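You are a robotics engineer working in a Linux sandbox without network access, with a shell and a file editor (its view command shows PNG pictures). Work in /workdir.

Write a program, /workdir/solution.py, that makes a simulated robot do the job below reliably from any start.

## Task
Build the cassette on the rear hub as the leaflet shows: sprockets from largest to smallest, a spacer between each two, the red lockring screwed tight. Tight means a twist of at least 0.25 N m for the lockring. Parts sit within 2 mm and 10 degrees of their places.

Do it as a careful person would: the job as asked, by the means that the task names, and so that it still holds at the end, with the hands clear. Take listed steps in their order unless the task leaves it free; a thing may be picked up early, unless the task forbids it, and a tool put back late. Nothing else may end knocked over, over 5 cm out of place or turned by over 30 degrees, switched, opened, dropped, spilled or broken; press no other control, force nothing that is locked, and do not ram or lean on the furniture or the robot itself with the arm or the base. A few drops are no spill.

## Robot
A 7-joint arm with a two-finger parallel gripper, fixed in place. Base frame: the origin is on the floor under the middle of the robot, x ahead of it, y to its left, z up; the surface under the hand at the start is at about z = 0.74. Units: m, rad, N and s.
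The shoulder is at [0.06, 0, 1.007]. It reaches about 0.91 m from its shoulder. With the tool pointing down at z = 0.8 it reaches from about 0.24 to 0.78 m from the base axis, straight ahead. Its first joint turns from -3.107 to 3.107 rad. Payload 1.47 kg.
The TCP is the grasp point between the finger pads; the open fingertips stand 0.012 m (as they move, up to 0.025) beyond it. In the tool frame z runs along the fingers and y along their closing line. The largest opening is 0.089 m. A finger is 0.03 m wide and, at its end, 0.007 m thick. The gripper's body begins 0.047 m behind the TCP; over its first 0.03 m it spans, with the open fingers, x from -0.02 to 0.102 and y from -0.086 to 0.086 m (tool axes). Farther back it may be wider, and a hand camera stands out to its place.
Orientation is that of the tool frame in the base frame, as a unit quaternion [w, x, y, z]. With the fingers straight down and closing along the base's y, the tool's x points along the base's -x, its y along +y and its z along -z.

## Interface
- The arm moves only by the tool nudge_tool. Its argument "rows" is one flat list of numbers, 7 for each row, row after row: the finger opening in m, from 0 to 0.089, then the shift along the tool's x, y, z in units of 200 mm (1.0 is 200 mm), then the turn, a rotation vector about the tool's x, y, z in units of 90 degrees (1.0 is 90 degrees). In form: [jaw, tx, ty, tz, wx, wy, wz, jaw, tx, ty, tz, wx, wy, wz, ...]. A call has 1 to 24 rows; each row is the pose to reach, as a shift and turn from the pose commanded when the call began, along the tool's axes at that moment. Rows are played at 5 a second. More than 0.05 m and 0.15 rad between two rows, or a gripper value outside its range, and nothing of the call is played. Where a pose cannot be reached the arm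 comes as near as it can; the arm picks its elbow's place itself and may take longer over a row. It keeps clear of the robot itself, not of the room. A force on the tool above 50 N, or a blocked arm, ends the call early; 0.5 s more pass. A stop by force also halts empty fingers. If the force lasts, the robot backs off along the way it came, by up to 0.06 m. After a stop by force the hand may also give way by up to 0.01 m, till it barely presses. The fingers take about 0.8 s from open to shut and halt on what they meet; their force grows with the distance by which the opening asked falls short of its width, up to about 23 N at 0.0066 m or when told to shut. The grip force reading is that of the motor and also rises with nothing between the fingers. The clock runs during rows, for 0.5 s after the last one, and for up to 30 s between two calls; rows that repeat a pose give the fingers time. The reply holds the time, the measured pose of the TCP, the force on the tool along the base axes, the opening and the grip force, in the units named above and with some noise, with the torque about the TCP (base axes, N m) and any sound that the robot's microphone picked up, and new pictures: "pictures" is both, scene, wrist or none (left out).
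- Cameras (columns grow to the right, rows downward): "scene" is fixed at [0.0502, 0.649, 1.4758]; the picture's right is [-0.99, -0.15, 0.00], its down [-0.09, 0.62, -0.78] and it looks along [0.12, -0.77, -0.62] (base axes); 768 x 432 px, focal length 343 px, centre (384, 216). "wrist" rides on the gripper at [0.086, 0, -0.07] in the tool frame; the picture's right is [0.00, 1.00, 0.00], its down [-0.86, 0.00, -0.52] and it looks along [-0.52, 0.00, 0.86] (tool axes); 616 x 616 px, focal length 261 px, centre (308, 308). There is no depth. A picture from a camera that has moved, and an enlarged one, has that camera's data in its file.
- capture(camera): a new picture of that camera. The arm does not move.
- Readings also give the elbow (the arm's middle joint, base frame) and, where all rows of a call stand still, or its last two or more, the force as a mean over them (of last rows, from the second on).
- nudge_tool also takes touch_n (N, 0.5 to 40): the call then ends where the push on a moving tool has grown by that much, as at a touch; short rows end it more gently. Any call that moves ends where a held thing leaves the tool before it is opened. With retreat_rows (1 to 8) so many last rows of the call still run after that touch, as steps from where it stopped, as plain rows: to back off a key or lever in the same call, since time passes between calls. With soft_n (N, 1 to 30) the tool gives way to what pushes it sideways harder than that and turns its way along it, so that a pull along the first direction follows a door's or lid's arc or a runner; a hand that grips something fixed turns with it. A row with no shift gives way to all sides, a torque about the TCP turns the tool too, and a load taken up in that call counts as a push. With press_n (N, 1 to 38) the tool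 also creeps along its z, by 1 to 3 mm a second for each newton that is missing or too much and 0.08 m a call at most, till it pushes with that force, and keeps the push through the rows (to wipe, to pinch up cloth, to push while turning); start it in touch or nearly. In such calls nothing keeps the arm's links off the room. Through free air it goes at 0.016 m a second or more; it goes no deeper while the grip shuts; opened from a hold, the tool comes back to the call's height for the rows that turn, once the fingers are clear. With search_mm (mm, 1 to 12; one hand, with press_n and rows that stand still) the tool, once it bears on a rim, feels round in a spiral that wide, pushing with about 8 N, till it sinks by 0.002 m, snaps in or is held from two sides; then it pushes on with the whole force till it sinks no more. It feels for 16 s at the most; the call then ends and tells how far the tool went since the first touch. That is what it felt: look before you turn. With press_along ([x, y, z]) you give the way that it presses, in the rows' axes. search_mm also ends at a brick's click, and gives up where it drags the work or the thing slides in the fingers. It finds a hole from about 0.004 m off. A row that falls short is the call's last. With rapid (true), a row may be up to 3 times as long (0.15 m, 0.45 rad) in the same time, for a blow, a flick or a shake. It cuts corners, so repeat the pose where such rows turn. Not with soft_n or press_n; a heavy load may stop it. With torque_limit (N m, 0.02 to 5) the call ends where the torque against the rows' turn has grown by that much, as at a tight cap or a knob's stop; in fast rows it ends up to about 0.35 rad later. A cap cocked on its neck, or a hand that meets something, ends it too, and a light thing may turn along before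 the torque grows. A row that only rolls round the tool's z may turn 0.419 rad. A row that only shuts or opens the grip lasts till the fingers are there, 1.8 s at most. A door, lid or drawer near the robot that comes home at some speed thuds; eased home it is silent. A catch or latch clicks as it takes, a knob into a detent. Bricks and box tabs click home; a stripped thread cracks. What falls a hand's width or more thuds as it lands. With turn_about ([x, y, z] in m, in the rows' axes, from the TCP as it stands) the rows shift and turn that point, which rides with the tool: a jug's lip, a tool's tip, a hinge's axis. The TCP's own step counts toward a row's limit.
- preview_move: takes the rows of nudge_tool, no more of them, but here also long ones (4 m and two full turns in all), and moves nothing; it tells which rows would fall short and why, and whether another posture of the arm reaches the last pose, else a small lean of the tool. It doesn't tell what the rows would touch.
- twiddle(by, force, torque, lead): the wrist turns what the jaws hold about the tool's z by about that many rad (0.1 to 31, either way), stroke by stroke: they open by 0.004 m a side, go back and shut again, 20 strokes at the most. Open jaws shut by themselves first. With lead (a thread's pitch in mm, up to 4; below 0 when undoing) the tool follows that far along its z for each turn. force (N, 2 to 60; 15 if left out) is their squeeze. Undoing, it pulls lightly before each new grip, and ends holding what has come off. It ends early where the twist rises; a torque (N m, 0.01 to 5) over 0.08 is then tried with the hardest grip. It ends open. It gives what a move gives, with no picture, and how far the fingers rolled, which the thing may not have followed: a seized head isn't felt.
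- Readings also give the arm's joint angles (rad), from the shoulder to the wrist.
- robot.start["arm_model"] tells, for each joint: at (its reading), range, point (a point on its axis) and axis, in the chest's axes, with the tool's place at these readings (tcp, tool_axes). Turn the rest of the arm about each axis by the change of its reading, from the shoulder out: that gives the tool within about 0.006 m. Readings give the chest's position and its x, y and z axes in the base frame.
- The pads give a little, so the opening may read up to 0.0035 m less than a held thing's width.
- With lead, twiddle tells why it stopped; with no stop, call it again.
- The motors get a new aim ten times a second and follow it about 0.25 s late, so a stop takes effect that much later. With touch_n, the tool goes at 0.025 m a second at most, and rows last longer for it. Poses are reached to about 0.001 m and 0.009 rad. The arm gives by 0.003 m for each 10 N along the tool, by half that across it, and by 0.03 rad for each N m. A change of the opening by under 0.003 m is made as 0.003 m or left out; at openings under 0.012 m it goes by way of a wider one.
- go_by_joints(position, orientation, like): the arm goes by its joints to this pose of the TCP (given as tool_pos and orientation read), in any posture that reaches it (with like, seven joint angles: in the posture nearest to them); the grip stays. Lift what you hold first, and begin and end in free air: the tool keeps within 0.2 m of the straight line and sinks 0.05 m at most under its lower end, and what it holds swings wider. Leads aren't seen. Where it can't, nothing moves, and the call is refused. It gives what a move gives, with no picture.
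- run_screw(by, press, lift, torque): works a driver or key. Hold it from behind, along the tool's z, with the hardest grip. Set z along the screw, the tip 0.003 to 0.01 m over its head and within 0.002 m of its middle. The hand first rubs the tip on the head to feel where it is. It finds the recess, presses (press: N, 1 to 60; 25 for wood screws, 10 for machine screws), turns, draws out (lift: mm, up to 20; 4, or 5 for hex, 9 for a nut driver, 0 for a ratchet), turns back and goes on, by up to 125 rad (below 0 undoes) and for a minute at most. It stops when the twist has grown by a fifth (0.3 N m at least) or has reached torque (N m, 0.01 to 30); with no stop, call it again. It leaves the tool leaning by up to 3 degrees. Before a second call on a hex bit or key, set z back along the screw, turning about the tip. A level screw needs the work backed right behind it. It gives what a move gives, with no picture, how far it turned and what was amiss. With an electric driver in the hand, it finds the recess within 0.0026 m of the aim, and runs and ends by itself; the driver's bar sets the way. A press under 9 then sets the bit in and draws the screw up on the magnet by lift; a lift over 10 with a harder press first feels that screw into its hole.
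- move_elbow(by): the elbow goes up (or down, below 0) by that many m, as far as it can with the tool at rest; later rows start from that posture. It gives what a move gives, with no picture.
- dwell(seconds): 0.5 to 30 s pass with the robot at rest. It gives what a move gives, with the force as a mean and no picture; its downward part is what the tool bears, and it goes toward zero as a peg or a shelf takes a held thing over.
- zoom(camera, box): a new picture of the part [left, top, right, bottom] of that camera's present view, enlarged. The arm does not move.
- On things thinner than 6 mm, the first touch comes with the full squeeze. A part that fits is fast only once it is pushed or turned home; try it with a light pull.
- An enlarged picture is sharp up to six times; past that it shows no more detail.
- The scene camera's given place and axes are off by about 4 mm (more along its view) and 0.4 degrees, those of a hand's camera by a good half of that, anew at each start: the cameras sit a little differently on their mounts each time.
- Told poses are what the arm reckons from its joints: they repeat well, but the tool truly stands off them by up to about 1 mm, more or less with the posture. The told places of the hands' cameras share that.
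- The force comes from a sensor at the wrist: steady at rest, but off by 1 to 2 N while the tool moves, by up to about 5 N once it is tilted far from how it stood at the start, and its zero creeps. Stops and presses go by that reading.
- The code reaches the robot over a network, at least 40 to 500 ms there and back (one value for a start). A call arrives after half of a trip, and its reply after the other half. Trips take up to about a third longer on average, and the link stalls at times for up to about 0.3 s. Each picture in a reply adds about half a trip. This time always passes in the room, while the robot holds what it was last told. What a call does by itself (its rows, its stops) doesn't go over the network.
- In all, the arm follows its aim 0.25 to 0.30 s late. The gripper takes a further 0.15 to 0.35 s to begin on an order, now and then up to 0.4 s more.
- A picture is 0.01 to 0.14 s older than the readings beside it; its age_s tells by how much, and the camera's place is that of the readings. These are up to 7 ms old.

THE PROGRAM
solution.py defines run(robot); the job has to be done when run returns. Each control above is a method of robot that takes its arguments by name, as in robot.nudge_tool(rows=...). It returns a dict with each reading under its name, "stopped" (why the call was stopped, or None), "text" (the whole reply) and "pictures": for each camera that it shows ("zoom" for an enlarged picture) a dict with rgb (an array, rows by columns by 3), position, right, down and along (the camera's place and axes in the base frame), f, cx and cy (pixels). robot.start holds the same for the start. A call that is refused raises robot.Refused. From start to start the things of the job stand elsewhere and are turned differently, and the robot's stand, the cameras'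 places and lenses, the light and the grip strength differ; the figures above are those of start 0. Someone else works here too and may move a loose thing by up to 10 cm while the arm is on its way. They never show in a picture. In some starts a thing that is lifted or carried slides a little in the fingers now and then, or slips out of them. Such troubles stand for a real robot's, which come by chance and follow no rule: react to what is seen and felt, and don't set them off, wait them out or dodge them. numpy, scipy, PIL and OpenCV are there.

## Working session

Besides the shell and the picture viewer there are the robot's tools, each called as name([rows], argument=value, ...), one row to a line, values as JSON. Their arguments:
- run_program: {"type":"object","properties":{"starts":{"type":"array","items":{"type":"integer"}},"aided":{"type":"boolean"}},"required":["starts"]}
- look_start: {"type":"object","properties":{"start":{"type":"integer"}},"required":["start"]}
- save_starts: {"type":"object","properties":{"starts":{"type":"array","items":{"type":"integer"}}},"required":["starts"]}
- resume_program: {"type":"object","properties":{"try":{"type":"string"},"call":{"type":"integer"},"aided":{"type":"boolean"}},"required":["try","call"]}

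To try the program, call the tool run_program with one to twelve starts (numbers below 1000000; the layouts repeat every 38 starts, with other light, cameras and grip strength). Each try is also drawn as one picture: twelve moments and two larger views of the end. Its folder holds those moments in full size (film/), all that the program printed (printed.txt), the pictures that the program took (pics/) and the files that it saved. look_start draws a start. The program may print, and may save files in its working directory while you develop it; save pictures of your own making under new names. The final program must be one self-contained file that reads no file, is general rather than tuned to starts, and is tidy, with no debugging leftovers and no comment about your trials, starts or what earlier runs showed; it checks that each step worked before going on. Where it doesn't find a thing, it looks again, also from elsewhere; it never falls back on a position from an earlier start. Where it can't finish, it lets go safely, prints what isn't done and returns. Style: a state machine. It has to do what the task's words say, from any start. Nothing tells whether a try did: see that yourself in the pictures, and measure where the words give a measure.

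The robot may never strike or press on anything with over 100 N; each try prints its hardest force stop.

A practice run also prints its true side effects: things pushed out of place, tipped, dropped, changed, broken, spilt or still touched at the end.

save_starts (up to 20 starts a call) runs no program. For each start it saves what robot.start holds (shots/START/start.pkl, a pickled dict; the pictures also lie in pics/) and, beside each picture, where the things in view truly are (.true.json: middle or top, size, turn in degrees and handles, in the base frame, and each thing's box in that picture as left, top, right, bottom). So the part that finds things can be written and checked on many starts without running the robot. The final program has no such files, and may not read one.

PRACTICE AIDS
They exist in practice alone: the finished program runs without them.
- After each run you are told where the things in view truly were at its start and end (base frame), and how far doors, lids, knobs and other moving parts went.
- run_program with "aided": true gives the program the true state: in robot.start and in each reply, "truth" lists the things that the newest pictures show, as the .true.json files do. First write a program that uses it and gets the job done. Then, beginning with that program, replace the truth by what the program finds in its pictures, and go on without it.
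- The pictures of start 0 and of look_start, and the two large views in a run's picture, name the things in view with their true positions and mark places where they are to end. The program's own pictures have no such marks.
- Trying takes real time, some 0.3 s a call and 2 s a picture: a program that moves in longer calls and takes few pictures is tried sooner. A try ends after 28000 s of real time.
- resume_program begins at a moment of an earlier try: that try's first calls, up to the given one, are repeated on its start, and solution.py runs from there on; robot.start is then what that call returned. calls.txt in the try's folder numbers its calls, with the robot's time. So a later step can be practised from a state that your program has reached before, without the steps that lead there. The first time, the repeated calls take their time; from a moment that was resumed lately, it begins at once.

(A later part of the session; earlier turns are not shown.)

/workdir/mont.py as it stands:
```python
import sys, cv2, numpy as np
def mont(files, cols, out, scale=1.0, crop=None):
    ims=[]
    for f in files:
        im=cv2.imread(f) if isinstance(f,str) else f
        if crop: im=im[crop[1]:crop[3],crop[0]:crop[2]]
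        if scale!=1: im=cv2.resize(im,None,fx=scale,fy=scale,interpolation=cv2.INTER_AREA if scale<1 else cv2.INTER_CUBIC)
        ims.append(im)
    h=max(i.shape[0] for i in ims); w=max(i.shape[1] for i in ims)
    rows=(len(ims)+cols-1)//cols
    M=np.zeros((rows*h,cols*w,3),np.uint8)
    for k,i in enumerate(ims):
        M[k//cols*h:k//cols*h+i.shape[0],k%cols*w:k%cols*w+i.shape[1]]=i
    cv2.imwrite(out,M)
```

```bash
cd /workdir; python3 -c "
import json,pickle,numpy as np
for i in range(38):
    t={}
    for c in ('wrist','scene'):
        for x in json.load(open(f'shots/{i}/pics/000_{c}.true.json'))['things']: t[(x['name'],tuple(x['centre']))]=x
    for k,v in t.items():
        if 'sprocket' not in k[0] and 'lock' not in k[0]: print(i,v)
"
cat > solution.py <<'E'
import numpy as np, pickle
from scipy.spatial.transform import Rotation as Rot
def run(robot):
    r=robot.start
    for k in r: 
        if k not in('pictures','arm_model','text'): print(k,r[k])
    print([m for m in dir(robot) if not m.startswith('__')])
    z=robot.zoom(camera='wrist',box=[80,340,300,510])
    print({k:v for k,v in z['pictures']['zoom'].items() if k!='rgb'}, z['pictures']['zoom']['rgb'].shape, z['text'])
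    z=robot.zoom(camera='scene',box=[95,100,255,240])
    print({k:v for k,v in z['pictures']['zoom'].items() if k!='rgb'}, z['pictures']['zoom']['rgb'].shape)
    z=robot.zoom(camera='wrist',box=[160,285,260,385])
    z=robot.zoom(camera='wrist',box=[260,260,390,390])
    z=robot.zoom(camera='wrist',box=[50,215,190,355])
E
```

```text
5 {'name': 'spacer board', 'centre': [0.631, -0.244, 0.748], 'size': [0.23, 0.14, 0.017], 'yaw': -93.0, 'tilt': 0, 'foot_top_z': [0.74, 0.757], 'box': [227, 225, 288, 273]}
6 {'name': 'spacer board', 'centre': [0.501, -0.353, 0.748], 'size': [0.23, 0.14, 0.017], 'yaw': -65.0, 'tilt': 0, 'foot_top_z': [0.74, 0.757], 'box': [367, 281, 500, 390]}
9 {'name': 'spacer board', 'centre': [0.557, -0.318, 0.748], 'size': [0.23, 0.14, 0.017], 'yaw': -102.0, 'tilt': 0, 'foot_top_z': [0.74, 0.757], 'box': [507, 195, 582, 229]}
10 {'name': 'spacer board', 'centre': [0.609, -0.31, 0.748], 'size': [0.23, 0.14, 0.017], 'yaw': -111.0, 'tilt': 0, 'foot_top_z': [0.74, 0.757], 'box': [420, 160, 488, 245]}
21 {'name': 'spacer board', 'centre': [0.572, 0.292, 0.748], 'size': [0.23, 0.14, 0.017], 'yaw': -41.0, 'tilt': 0, 'foot_top_z': [0.74, 0.757], 'box': [327, 141, 376, 213]}
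28 {'name': 'spacer board', 'centre': [0.6, -0.245, 0.748], 'size': [0.23, 0.14, 0.017], 'yaw': -104.0, 'tilt': 0, 'foot_top_z': [0.74, 0.757], 'box': [437, 248, 512, 294]}
37 {'name': 'spacer board', 'centre': [0.478, -0.165, 0.748], 'size': [0.23, 0.14, 0.017], 'yaw': -112.0, 'tilt': 0, 'foot_top_z': [0.74, 0.757], 'box': [253, 181, 322, 231]}
```

run_program(starts=[0], aided=true)

```text
start 0: the program ran to its end; ended at 2 s after 5 calls; force stops 0; side effects: none; picture: runs/003_start0/film.png
truly, at the start (base frame, m): twenty-eight tooth sprocket middle [0.709, 0.019, 0.806], turned -72.0 degrees; sprocket spacer middle [0.586, -0.303, 0.759], turned -125.0 degrees; twenty-four tooth sprocket middle [0.67, 0.138, 0.798], turned -72.0 degrees; sprocket spacer middle [0.543, -0.365, 0.759], turned -125.0 degrees; twenty-one tooth sprocket middle [0.623, 0.122, 0.793], turned -72.0 degrees; sprocket spacer middle [0.499, -0.426, 0.759], turned -125.0 degrees; eighteen tooth sprocket middle [0.663, 0.003, 0.787], turned -72.0 degrees; sprocket spacer middle [0.648, -0.347, 0.759], turned -125.0 degrees; sixteen tooth sprocket middle [0.617, -0.012, 0.783], turned -71.0 degrees; sprocket spacer middle [0.605, -0.409, 0.759], turned -125.0 degrees; fourteen tooth sprocket middle [0.577, 0.107, 0.779], turned -71.0 degrees; lockring middle [0.561, -0.47, 0.761], turned -125.0 degrees
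truly, at the end (base frame, m): twenty-eight tooth sprocket middle [0.709, 0.019, 0.806], turned -72.0 degrees; sprocket spacer middle [0.586, -0.303, 0.759], turned -125.0 degrees; twenty-four tooth sprocket middle [0.67, 0.138, 0.798], turned -72.0 degrees; sprocket spacer middle [0.543, -0.365, 0.759], turned -125.0 degrees; twenty-one tooth sprocket middle [0.623, 0.122, 0.793], turned -72.0 degrees; sprocket spacer middle [0.499, -0.426, 0.759], turned -125.0 degrees; eighteen tooth sprocket middle [0.663, 0.003, 0.787], turned -72.0 degrees; sprocket spacer middle [0.648, -0.347, 0.759], turned -125.0 degrees; sixteen tooth sprocket middle [0.617, -0.012, 0.783], turned -71.0 degrees; sprocket spacer middle [0.605, -0.409, 0.759], turned -125.0 degrees; fourteen tooth sprocket middle [0.577, 0.107, 0.779], turned -71.0 degrees; lockring middle [0.561, -0.47, 0.761], turned -125.0 degrees
xes [[1.0, 0.0004, 0.0], [-0.0004, 1.0, 0.0], [0.0, 0.0, 1.0]]
truth [{'name': 'twenty-eight tooth sprocket', 'centre': [0.709, 0.019, 0.806], 'size': [0.117, 0.119, 0.002], 'yaw': -72.0, 'tilt': 93, 'foot_top_z': [0.738, 0.875]}, {'name': 'sprocket spacer', 'centre': [0.586, -0.303, 0.759], 'size': [0.042, 0.041, 0.004], 'yaw': -125.0, 'tilt': 0, 'foot_top_z': [0.757, 0.761]}, {'name': 'twenty-four tooth sprocket', 'centre': [0.67, 0.138, 0.798], 'size': [0.101, 0.102, 0.002], 'yaw': -72.0, 'tilt': 93, 'foot_top_z': [0.739, 0.858]}, {'name': 'sprocket spacer', 'centre': [0.543, -0.365, 0.759], 'size': [0.042, 0.041, 0.004], 'yaw': -125.0, 'tilt': 0, 'foot_top_z': [0.757, 0.761]}, {'name': 'twenty-one tooth sprocket', 'centre': [0.623, 0.122, 0.793], 'size': [0.089, 0.09, 0.002], 'yaw': -72.0, 'tilt': 92, 'foot_top_z': [0.74, 0.845]}, {'name': 'sprocket spacer', 'centre': [0.499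, -0.426, 0.759], 'size': [0.042, 0.041, 0.004], 'yaw': -125.0, 'tilt': 0, 'foot_top_z': [0.757, 0.761]}, {'name': 'eighteen tooth sprocket', 'centre': [0.663, 0.003, 0.787], 'size': [0.077, 0.078, 0.002], 'yaw': -72.0, 'tilt': 92, 'foot_top_z': [0.741, 0.832]}, {'name': 'sprocket spacer', 'centre': [0.648, -0.347, 0.759], 'size': [0.042, 0.041, 0.004], 'yaw': -125.0, 'tilt': 0, 'foot_top_z': [0.757, 0.761]}, {'name': 'sixteen tooth sprocket', 'centre': [0.617, -0.012, 0.783], 'size': [0.069, 0.07, 0.002], 'yaw': -71.0, 'tilt': 90, 'foot_top_z': [0.742, 0.823]}, {'name': 'sprocket spacer', 'centre': [0.605, -0.409, 0.759], 'size': [0.042, 0.041, 0.004], 'yaw': -125.0, 'tilt': 0, 'foot_top_z': [0.757, 0.761]}, {'name': 'fourteen tooth sprocket', 'centre': [0.577, 0.107, 0.779], 'size': [0.061, 0.062, 0.002], 'yaw': -71.0, 'tilt': 90, 'foot_top_z': [0.743, 0.815]}, {'name': 'lockring', 'centre': [0.561, -0.47, 0.761], 'size': [0.042, 0.041, 0.009], 'yaw': -125.0, 'tilt': 0, 'foot_top_z': [0.757, 0.766]}]
['Refused', '_answer', '_n', 'start']
{'position': array([0.3202, 0.0172, 1.2557]), 'right': array([1.5e-03, 1.0e+00, 7.0e-04]), 'down': array([ 0.8547, -0.0017,  0.5191]), 'along': array([ 5.191e-01, -1.000e-04, -8.547e-01]), 'f': 730.2, 'cx': 638.4, 'cy': -19.6, 'age_s': 0.041} (616, 616, 3) 2.80 times; it has an f, cx and cy of its own
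{'position': array([0.0502, 0.649 , 1.4758]), 'right': array([-0.989 , -0.1481,  0.    ]), 'down': array([-0.0925,  0.6176, -0.7811]), 'along': array([ 0.1157, -0.7724, -0.6245]), 'f': 1057.4, 'cx': 1028.9, 'cy': 357.9, 'age_s': 0.091} (432, 768, 3)
```

```bash
cd /workdir; ls -R runs/003_start0; cat runs/003_start0/calls.txt; python3 -c "
from mont import *
import glob
mont(sorted(glob.glob('runs/003_start0/pics/00[1-9]*.png')),3,'v/m1.png')"
```

```text
runs/003_start0:
calls.txt
film
film.png
pics
printed.txt
solution.py

runs/003_start0/film:
00_0s.png
01_0s.png
02_0s.png
03_0s.png
04_0s.png
05_0s.png
06_2s.png
07_2s.png
08_2s.png
09_2s.png
10_2s.png
11_2s.png

runs/003_start0/pics:
000_scene.json
000_scene.png
000_wrist.json
000_wrist.png
001_zoom.json
001_zoom.png
002_zoom.json
002_zoom.png
003_zoom.json
003_zoom.png
004_zoom.json
004_zoom.png
005_zoom.json
005_zoom.png
1 0.1 s zoom
2 0.6 s zoom
3 0.9 s zoom
4 1.3 s zoom
5 1.7 s zoom
```

View /workdir/v/m1.png

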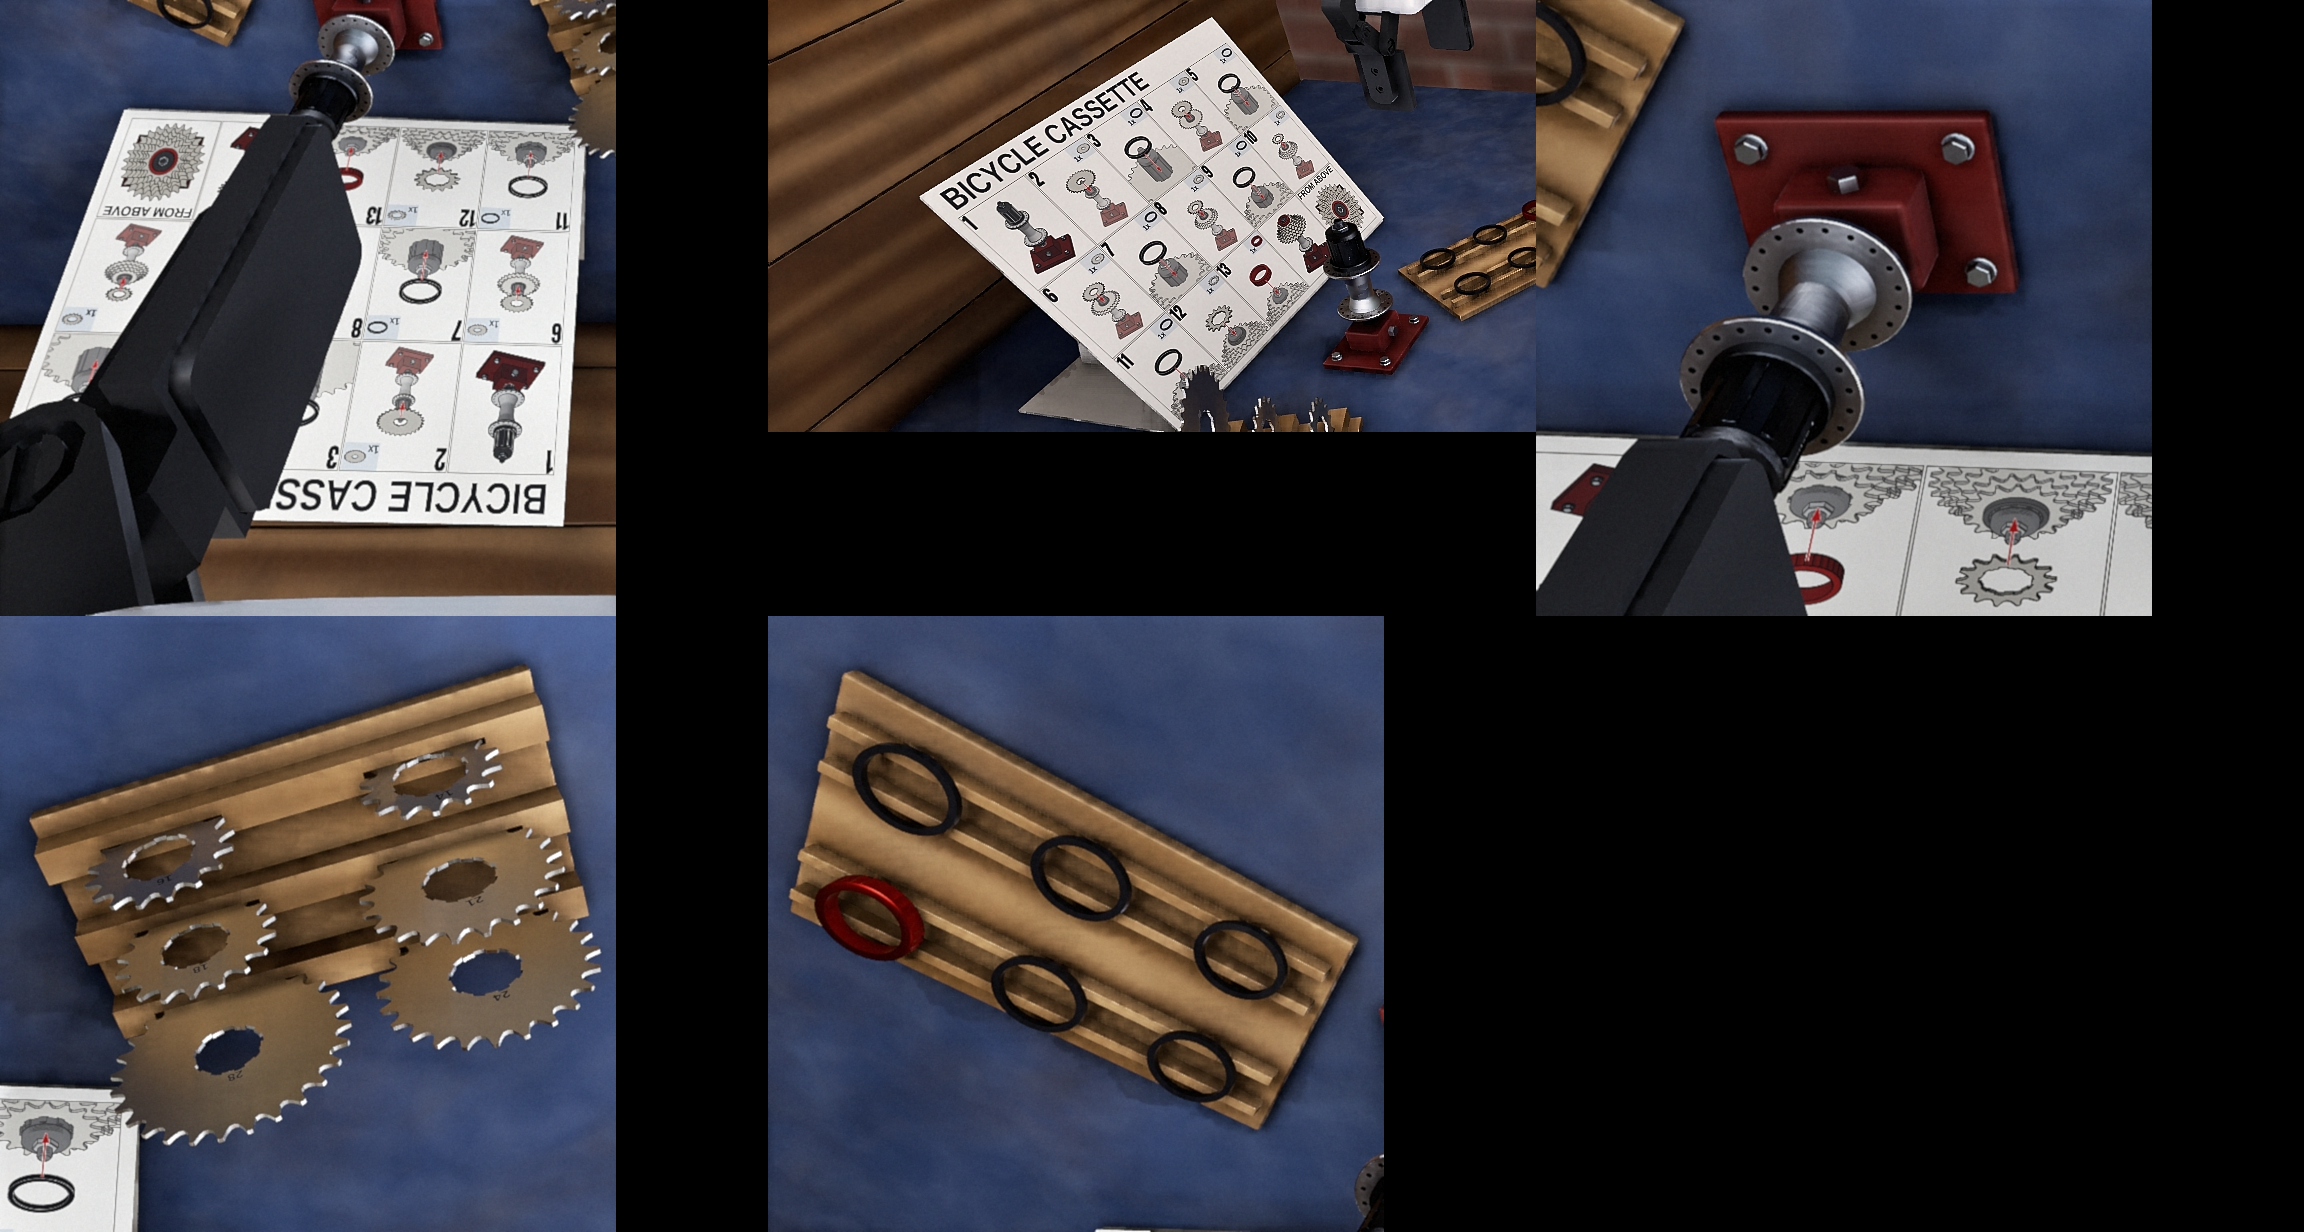

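```bash
cd /workdir; cat > dev_base.py <<'E'
import numpy as np, pickle, cv2
from scipy.spatial.transform import Rotation as Rot
np.set_printoptions(precision=4,suppress=True,linewidth=160)
def unit(v): v=np.asarray(v,float); return v/np.linalg.norm(v)
def q2R(q): return Rot.from_quat([q[1],q[2],q[3],q[0]]).as_matrix()
def R2q(R): q=Rot.from_matrix(R).as_quat(); return [float(q[3]),float(q[0]),float(q[1]),float(q[2])]
def frame(z,x):
    z=unit(z); x=np.asarray(x,float); x=unit(x-z*(x@z)); return np.column_stack([x,np.cross(z,x),z])
def Rz(a): return Rot.from_rotvec([0,0,a]).as_matrix()
CAM_P=np.array([0.086,0,-0.07]); CAM_R=np.column_stack([[0,1,0],unit([-0.855,0,-0.519]),unit([-0.519,0,0.855])])
class Arm:
    def __init__(s,robot):
        s.r=robot; s.jaw=0.089; s.take(robot.start); s.shots=[]
    def take(s,r):
        if 'tool_pos' in r:
            s.last=r; s.p=np.array(r['tool_pos']); s.R=q2R(r['orientation']); s.F=np.array(r['wrist_force']); s.T=np.array(r['wrist_torque']); s.w=r['gripper_width']; s.q=np.array(r['joint angles'])
        return r
    def rows(s,p,R,step=0.04,astep=0.14):
        d=s.R.T@(np.asarray(p)-s.p); w=Rot.from_matrix(s.R.T@R).as_rotvec()
        n=max(1,int(np.ceil(max(np.linalg.norm(d)/step,np.linalg.norm(w)/astep))))
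        return [[s.jaw,*(d*k/n/0.2),*(w*k/n/(np.pi/2))] for k in range(1,n+1)]
    def move(s,p,R=None,step=0.04,astep=0.14,hold=0,**kw):
        R=s.R if R is None else R
        while True:
            rows=s.rows(p,R,step,astep); rows+= [rows[-1]]*hold
            r=s.take(s.r.nudge_tool(rows=[float(v) for row in rows[:24] for v in row],**kw))
            if r['stopped']: print('STOP',r['stopped'])
            if len(rows)-hold<=24 or r['stopped']: return r
    def fine(s,p,R=None,n=2):
        R=s.R if R is None else R
        for _ in range(n): s.move(p,R,hold=1)
    def grip(s,w,n=2):
        s.jaw=w; return s.take(s.r.nudge_tool(rows=[w,0,0,0,0,0,0]*n))
    def err(s,p,R): return (s.p-p)*1000, np.degrees(Rot.from_matrix(s.R@R.T).as_rotvec())
    def campose(s,eye,target,down):
        a=unit(np.asarray(target)-eye); d=np.asarray(down,float); d=unit(d-a*(a@d)); C=np.column_stack([np.cross(d,a),d,a])
        R=C@CAM_R.T; return np.asarray(eye)-R@CAM_P,R
    def snap(s,cam='wrist',tag=''):
        pic=s.r.capture(camera=cam)['pictures'][cam]; pic['tool']=(s.p.copy(),s.R.copy()); pic['tag']=tag; s.shots.append(pic); return pic
    def zoom(s,X,size,cam='wrist',tag=''):
        if cam=='wrist':
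            c=s.p+s.R@CAM_P; C=s.R@CAM_R; f=260.8; W=H=616
        else:
            P=s.scene; c=P['position']; C=np.column_stack([P['right'],P['down'],P['along']]); f=P['f']; W,H=768,432
        v=C.T@(np.asarray(X)-c); u=np.array([W/2+f*v[0]/v[2],H/2+f*v[1]/v[2]]); h=max(f*size/v[2]/2,H/12); w=h*W/H
        w=min(w,W/2); h=min(h,H/2); u=np.clip(u,[w,h],[W-w,H-h])
        pic=s.r.zoom(camera=cam,box=[float(x) for x in (u[0]-w,u[1]-h,u[0]+w,u[1]+h)])['pictures']['zoom']
        pic['tool']=(s.p.copy(),s.R.copy()); pic['tag']=tag; s.shots.append(pic); return pic
    def save(s,name='shots.pkl'): pickle.dump(s.shots,open(name,'wb'))
E
cat > exp.py <<'E'
def run(robot):
    a=Arm(robot); a.scene=robot.start['pictures']['scene']
    a.zoom(a.p+[0,0,0.08],0.3,'scene')
    hub=np.array([0.657,-0.203,0.9])
    u=unit([hub[0],hub[1],0])
    # leaflet
    p,R=a.campose(np.array([0.55,-0.16,1.2]),[0.86,-0.2,0.85],[1,0,0]); a.move(p,R); print(a.err(p,R),a.q)
    a.snap(); a.zoom([0.86,-0.2,0.85],0.4)
    for d in ([0.04,0.08,0.04],[0.04,-0.08,0.04],[-0.04,0.08,-0.04],[-0.04,-0.08,-0.04]): a.zoom(np.array([0.86,-0.2,0.85])+d,0.2)
    for eye in (hub+[0,0,0.2],hub+[0,0,0.17]-u*0.07,hub+[0,0,0.1]-u*0.15):
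        p,R=a.campose(eye,hub,u); a.move(p,R); a.fine(p,R,1); print(a.err(p,R),a.q)
        a.snap(); a.zoom(hub,0.1)
    a.save()
E
cat dev_base.py exp.py > solution.py
```

```text
(no output)
```

run_program(starts=[0])

```text
start 0: the program ran to its end; ended at 18 s after 20 calls; force stops 0; side effects: none; picture: runs/004_start0/film.png
truly, at the start (base frame, m): twenty-eight tooth sprocket middle [0.709, 0.019, 0.806], turned -72.0 degrees; sprocket spacer middle [0.586, -0.303, 0.759], turned -125.0 degrees; twenty-four tooth sprocket middle [0.67, 0.138, 0.798], turned -72.0 degrees; sprocket spacer middle [0.543, -0.365, 0.759], turned -125.0 degrees; twenty-one tooth sprocket middle [0.623, 0.122, 0.793], turned -72.0 degrees; sprocket spacer middle [0.499, -0.426, 0.759], turned -125.0 degrees; eighteen tooth sprocket middle [0.663, 0.003, 0.787], turned -72.0 degrees; sprocket spacer middle [0.648, -0.347, 0.759], turned -125.0 degrees; sixteen tooth sprocket middle [0.617, -0.012, 0.783], turned -71.0 degrees; sprocket spacer middle [0.605, -0.409, 0.759], turned -125.0 degrees; fourteen tooth sprocket middle [0.577, 0.107, 0.779], turned -71.0 degrees; lockring middle [0.561, -0.47, 0.761], turned -125.0 degrees
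truly, at the end (base frame, m): twenty-eight tooth sprocket middle [0.709, 0.019, 0.806], turned -72.0 degrees; sprocket spacer middle [0.586, -0.303, 0.759], turned -125.0 degrees; twenty-four tooth sprocket middle [0.67, 0.138, 0.798], turned -72.0 degrees; sprocket spacer middle [0.543, -0.365, 0.759], turned -125.0 degrees; twenty-one tooth sprocket middle [0.623, 0.122, 0.793], turned -72.0 degrees; sprocket spacer middle [0.499, -0.426, 0.759], turned -125.0 degrees; eighteen tooth sprocket middle [0.663, 0.003, 0.787], turned -72.0 degrees; sprocket spacer middle [0.648, -0.347, 0.759], turned -125.0 degrees; sixteen tooth sprocket middle [0.617, -0.012, 0.783], turned -71.0 degrees; sprocket spacer middle [0.605, -0.409, 0.759], turned -125.0 degrees; fourteen tooth sprocket middle [0.577, 0.107, 0.779], turned -71.0 degrees; lockring middle [0.561, -0.47, 0.761], turned -125.0 degrees; leaflet middle [0.877, -0.244, 0.873], turned -93.0 degrees; spacer board middle [0.574, -0.387, 0.748], turned -125.0 degrees; sprocket rack middle [0.645, 0.061, 0.751], turned -71.0 degrees
(array([-0.5325, -0.3852,  0.0043]), array([ 0.0703, -0.0292,  0.0082])) [ 2.149 -0.784 -1.602  1.049 -0.988  1.752 -3.014]
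(array([-35.6352,  36.1797, 111.7638]), array([ -9.464 , -30.2396,  14.1067])) [ 2.536 -1.059 -1.286  0.565 -1.585  2.15  -3.065]
(array([-0.7803, -1.4702, -1.2657]), array([-0.2201, -0.3767,  0.2186])) [ 2.459 -1.257 -1.325  0.627 -1.532  2.11  -2.841]
(array([-0.1419, -0.1316, -0.2002]), array([ 0.2102, -0.1008,  0.2469])) [ 1.693 -1.559 -1.154  1.934 -1.714  1.639 -2.396]
```

```bash
cd /workdir; ls runs/004_start0 runs/004_start0/pics | tr '\n' ' '; python3 -c "
from mont import *
import glob
F=sorted(glob.glob('runs/004_start0/pics/*.png'))[2:]
print(F)
mont([cv2.rotate(cv2.imread(f),cv2.ROTATE_180) for f in F[3:7]],2,'v/m1.png')
mont([F[0]]+F[8:],3,'v/m2.png',0.85)"
```

```text
runs/004_start0: calls.txt film film.png pics printed.txt shots.pkl solution.py  runs/004_start0/pics: 000_scene.json 000_scene.png 000_wrist.json 000_wrist.png 001_zoom.json 001_zoom.png 003_wrist.json 003_wrist.png 004_zoom.json 004_zoom.png 005_zoom.json 005_zoom.png 006_zoom.json 006_zoom.png 007_zoom.json 007_zoom.png 008_zoom.json 008_zoom.png 012_wrist.json 012_wrist.png 013_zoom.json 013_zoom.png 017_wrist.json 017_wrist.png 018_zoom.json 018_zoom.png 022_wrist.json 022_wrist.png 023_zoom.json 023_zoom.png ['runs/004_start0/pics/001_zoom.png', 'runs/004_start0/pics/003_wrist.png', 'runs/004_start0/pics/004_zoom.png', 'runs/004_start0/pics/005_zoom.png', 'runs/004_start0/pics/006_zoom.png', 'runs/004_start0/pics/007_zoom.png', 'runs/004_start0/pics/008_zoom.png', 'runs/004_start0/pics/012_wrist.png', 'runs/004_start0/pics/013_zoom.png', 'runs/004_start0/pics/017_wrist.png', 'runs/004_start0/pics/018_zoom.png', 'runs/004_start0/pics/022_wrist.png', 'runs/004_start0/pics/023_zoom.png']
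```

View /workdir/v/m1.png

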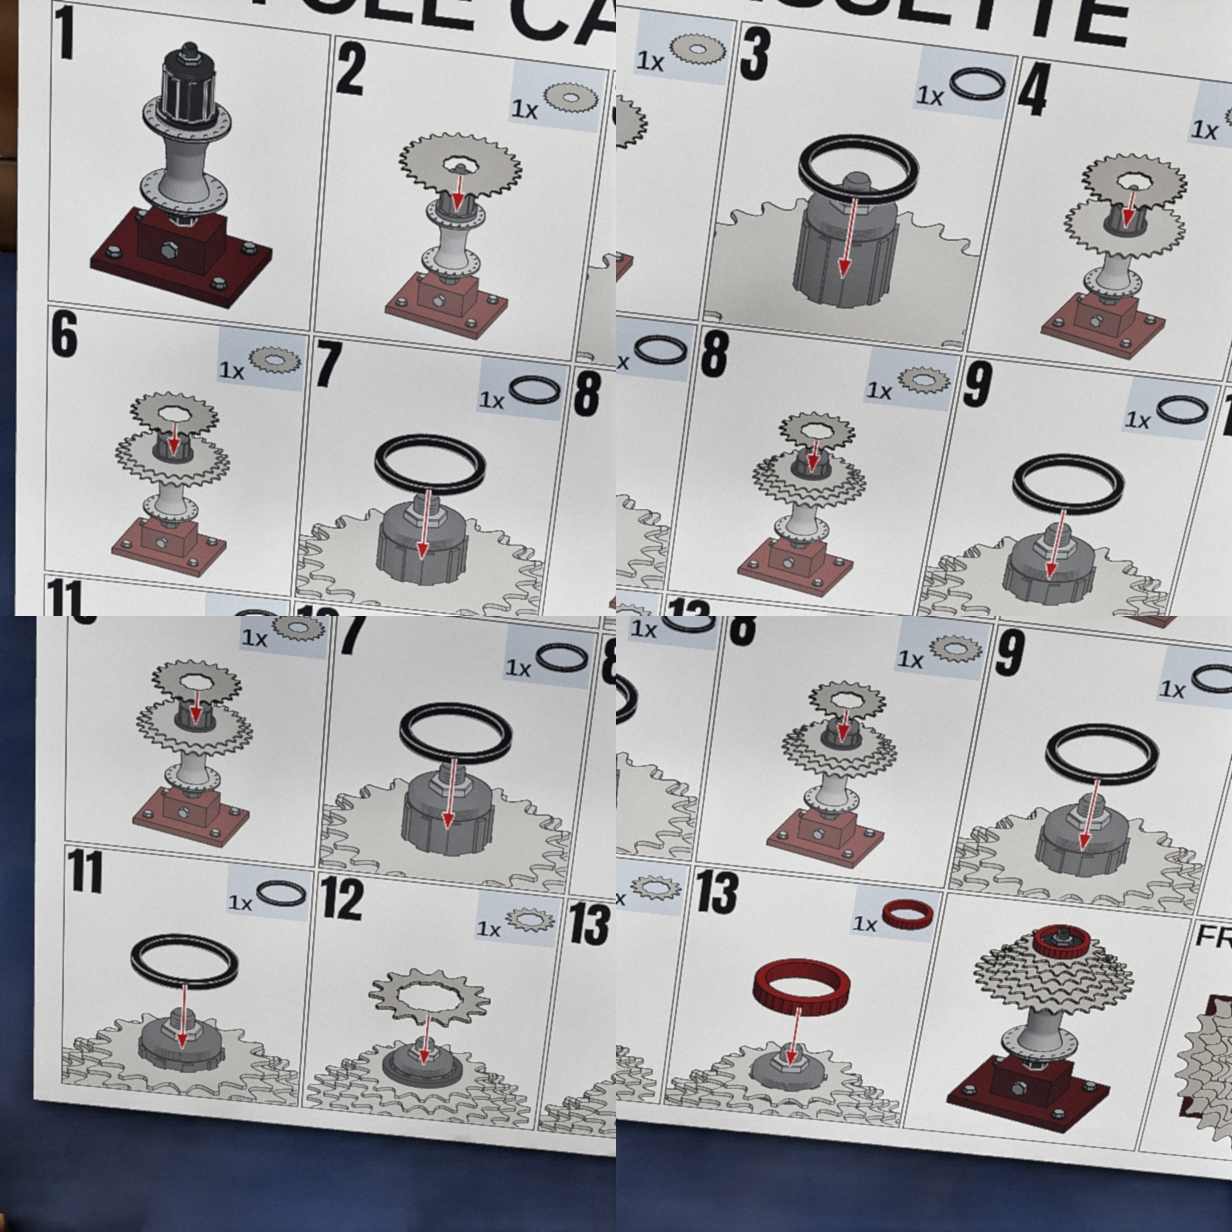

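View /workdir/v/m2.png

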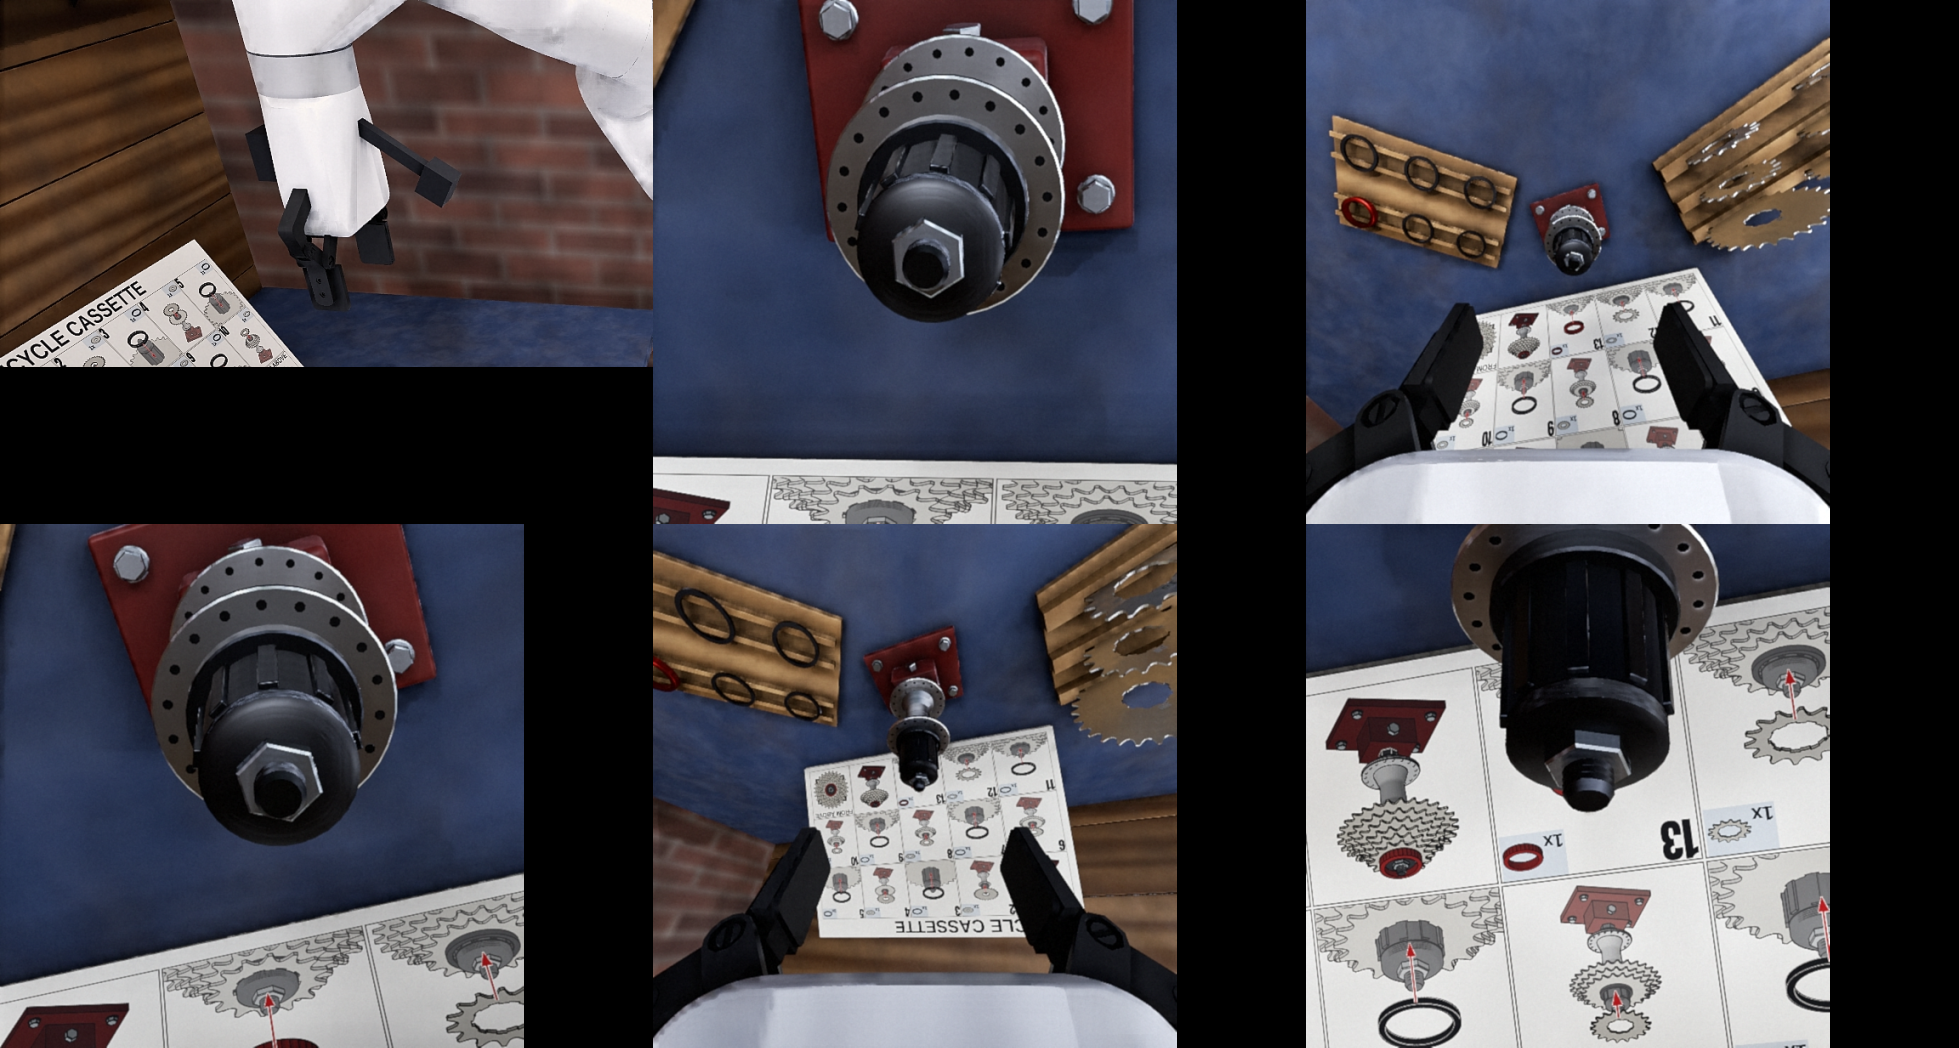

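```bash
cd /workdir; cat > exp.py <<'E'
def run(robot):
    a=Arm(robot); a.scene=robot.start['pictures']['scene']
    hub=np.array([0.655,-0.222,0.9])
    u=unit([hub[0],hub[1],0])
    down=lambda x: frame([0,0,-1],x)
    def eye_at(eye,R):
        p=np.asarray(eye)-R@CAM_P; a.move(p,R); a.fine(p,R,1); print(a.err(p,R),a.q)
    a.move([0.5,-0.15,1.1],down(-u))
    for ang,d,h in ((0,0.0,0.13),(0,0.06,0.12),(0,0.1,0.11),(60,0.09,0.11),(90,0.09,0.11),(90,0.0,0.13),(0,0.086,0.14),(-60,0.09,0.11),(-90,0.09,0.11),(-90,0,0.13)):
        v=Rz(np.radians(ang))@u
        eye_at(hub-v*d+[0,0,h],down(-v)); a.zoom(hub-[0,0,0.015],0.075)
    a.move([0.5,-0.1,1.1],down(-u))
    n=np.array([np.cos(np.radians(18.5)),np.sin(np.radians(18.5)),0]); l=np.array([-n[1],n[0],0])
    S={14:[0.577,0.107,0.779],16:[0.617,-0.012,0.783],18:[0.663,0.003,0.787],21:[0.623,0.122,0.793],24:[0.67,0.138,0.798],28:[0.709,0.019,0.806]}
    for k,c in S.items():
        c=np.array(c)
        eye_at(c-n*0.13+[0,0,0.19],down(-n)); a.zoom(c,0.05); a.zoom(c,0.13)
    a.save()
E
cat dev_base.py exp.py > solution.py
```

```text
(no output)
```

run_program(starts=[0])

```text
start 0: the program ran to its end; ended at 59 s after 56 calls; force stops 0; side effects: none; picture: runs/005_start0/film.png
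truly, at the start (base frame, m): twenty-eight tooth sprocket middle [0.709, 0.019, 0.806], turned -72.0 degrees; sprocket spacer middle [0.586, -0.303, 0.759], turned -125.0 degrees; twenty-four tooth sprocket middle [0.67, 0.138, 0.798], turned -72.0 degrees; sprocket spacer middle [0.543, -0.365, 0.759], turned -125.0 degrees; twenty-one tooth sprocket middle [0.623, 0.122, 0.793], turned -72.0 degrees; sprocket spacer middle [0.499, -0.426, 0.759], turned -125.0 degrees; eighteen tooth sprocket middle [0.663, 0.003, 0.787], turned -72.0 degrees; sprocket spacer middle [0.648, -0.347, 0.759], turned -125.0 degrees; sixteen tooth sprocket middle [0.617, -0.012, 0.783], turned -71.0 degrees; sprocket spacer middle [0.605, -0.409, 0.759], turned -125.0 degrees; fourteen tooth sprocket middle [0.577, 0.107, 0.779], turned -71.0 degrees; lockring middle [0.561, -0.47, 0.761], turned -125.0 degrees
truly, at the end (base frame, m): twenty-eight tooth sprocket middle [0.709, 0.019, 0.806], turned -72.0 degrees; sprocket spacer middle [0.586, -0.303, 0.759], turned -125.0 degrees; twenty-four tooth sprocket middle [0.67, 0.138, 0.798], turned -72.0 degrees; sprocket spacer middle [0.543, -0.365, 0.759], turned -125.0 degrees; twenty-one tooth sprocket middle [0.623, 0.122, 0.793], turned -72.0 degrees; sprocket spacer middle [0.499, -0.426, 0.759], turned -125.0 degrees; eighteen tooth sprocket middle [0.663, 0.003, 0.787], turned -72.0 degrees; sprocket spacer middle [0.648, -0.347, 0.759], turned -125.0 degrees; sixteen tooth sprocket middle [0.617, -0.012, 0.783], turned -71.0 degrees; sprocket spacer middle [0.605, -0.409, 0.759], turned -125.0 degrees; fourteen tooth sprocket middle [0.577, 0.107, 0.779], turned -71.0 degrees; lockring middle [0.561, -0.47, 0.761], turned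 -125.0 degrees; sprocket rack middle [0.645, 0.061, 0.751], turned -71.0 degrees; leaflet middle [0.877, -0.244, 0.873], turned -93.0 degrees; spacer board middle [0.574, -0.387, 0.748], turned -125.0 degrees
(array([-29.3489,  12.2056,  18.    ]), array([ 0.0012, -0.6968, -0.032 ])) [ 2.623 -1.171 -1.958  0.344 -1.075  1.81  -3.002]
(array([ 0.1759, -0.1541, -1.1   ]), array([ 0.3392, -0.0559,  0.3072])) [ 2.224 -1.103 -1.791  0.988 -1.059  1.655 -2.78 ]
(array([ 0.0591, -0.7939, -0.4   ]), array([ 0.0745,  0.4521, -0.032 ])) [ 2.026 -1.056 -1.723  1.29  -1.033  1.588 -2.677]
(array([-6.1939,  3.7388, -0.4   ]), array([ -0.3406,   0.2445, -33.9382])) [ 2.065 -1.379 -1.311  1.243 -1.468  1.883 -3.063]
(array([-7.916 ,  4.8883, -0.5   ]), array([ -0.4074,   0.1537, -63.9381])) [ 2.065 -1.379 -1.311  1.243 -1.468  1.883 -3.063]
(array([-36.8056, -80.3489, -20.5   ]), array([ -0.4074,   0.1537, -63.9381])) [ 2.065 -1.379 -1.311  1.243 -1.468  1.883 -3.063]
(array([ 0.2, -1. ,  0.3]), array([ 0.3206, -0.169 ,  0.3072])) [ 2.128 -1.309 -1.323  1.117 -1.429  1.899 -2.662]
(array([ 0.2822, -0.1228, -0.5   ]), array([-0.0159,  0.1612, -0.0814])) [ 2.094 -1.356 -1.346  1.199 -1.447  1.859 -1.571]
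(array([0.616 , 0.4117, 0.4   ]), array([-0.0404,  0.253 ,  0.1714])) [ 2.101 -1.332 -1.379  1.185 -1.415  1.84  -1.061]
(array([-0.6944, -1.2511, -0.2   ]), array([-0.253 , -0.0404, -0.2415])) [ 2.016 -1.314 -1.351  1.089 -1.443  1.881 -1.23 ]
(array([-0.2738, -1.0386,  1.    ]), array([ 0.1315, -0.0947, -0.5547])) [ 2.157 -1.511 -1.248  1.981 -1.382  1.838 -2.423]
(array([-0.1738,  0.2614, -0.6   ]), array([-0.3762,  0.171 , -0.1972])) [ 2.023 -1.531 -1.239  1.845 -1.438  1.885 -2.709]
(array([ 0.1262,  0.3614, -0.1   ]), array([ 0.2445, -0.0762,  0.2552])) [ 2.169 -1.499 -1.26   1.649 -1.47   1.869 -2.765]
(array([ 0.5262,  0.3614, -0.2   ]), array([0.0578, 0.3576, 0.1421])) [ 2.316 -1.477 -1.257  1.758 -1.408  1.862 -2.496]
(array([ 0.1262, -0.1386,  0.1   ]), array([-0.3208, -0.1683,  0.1421])) [ 2.461 -1.422 -1.306  1.536 -1.433  1.841 -2.574]
(array([-0.0738, -0.2386,  0.    ]), array([ 0.    ,  0.    , -0.5547])) [ 2.347 -1.419 -1.297  1.389 -1.466  1.866 -2.826]
```

```bash
cd /workdir; python3 -c "
from mont import *
import glob
F=sorted(glob.glob('runs/005_start0/pics/*zoom.png'))
g=lambda f:(255*(cv2.imread(f)/255.)**0.5).astype(np.uint8)
mont([g(F[i]) for i in (0,1,2,7,8,9)],3,'v/m1.png',0.9)
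mont([F[i] for i in (10,12,14,16,18,20)],3,'v/m2.png',0.8)"
```

```text
(no output)
```

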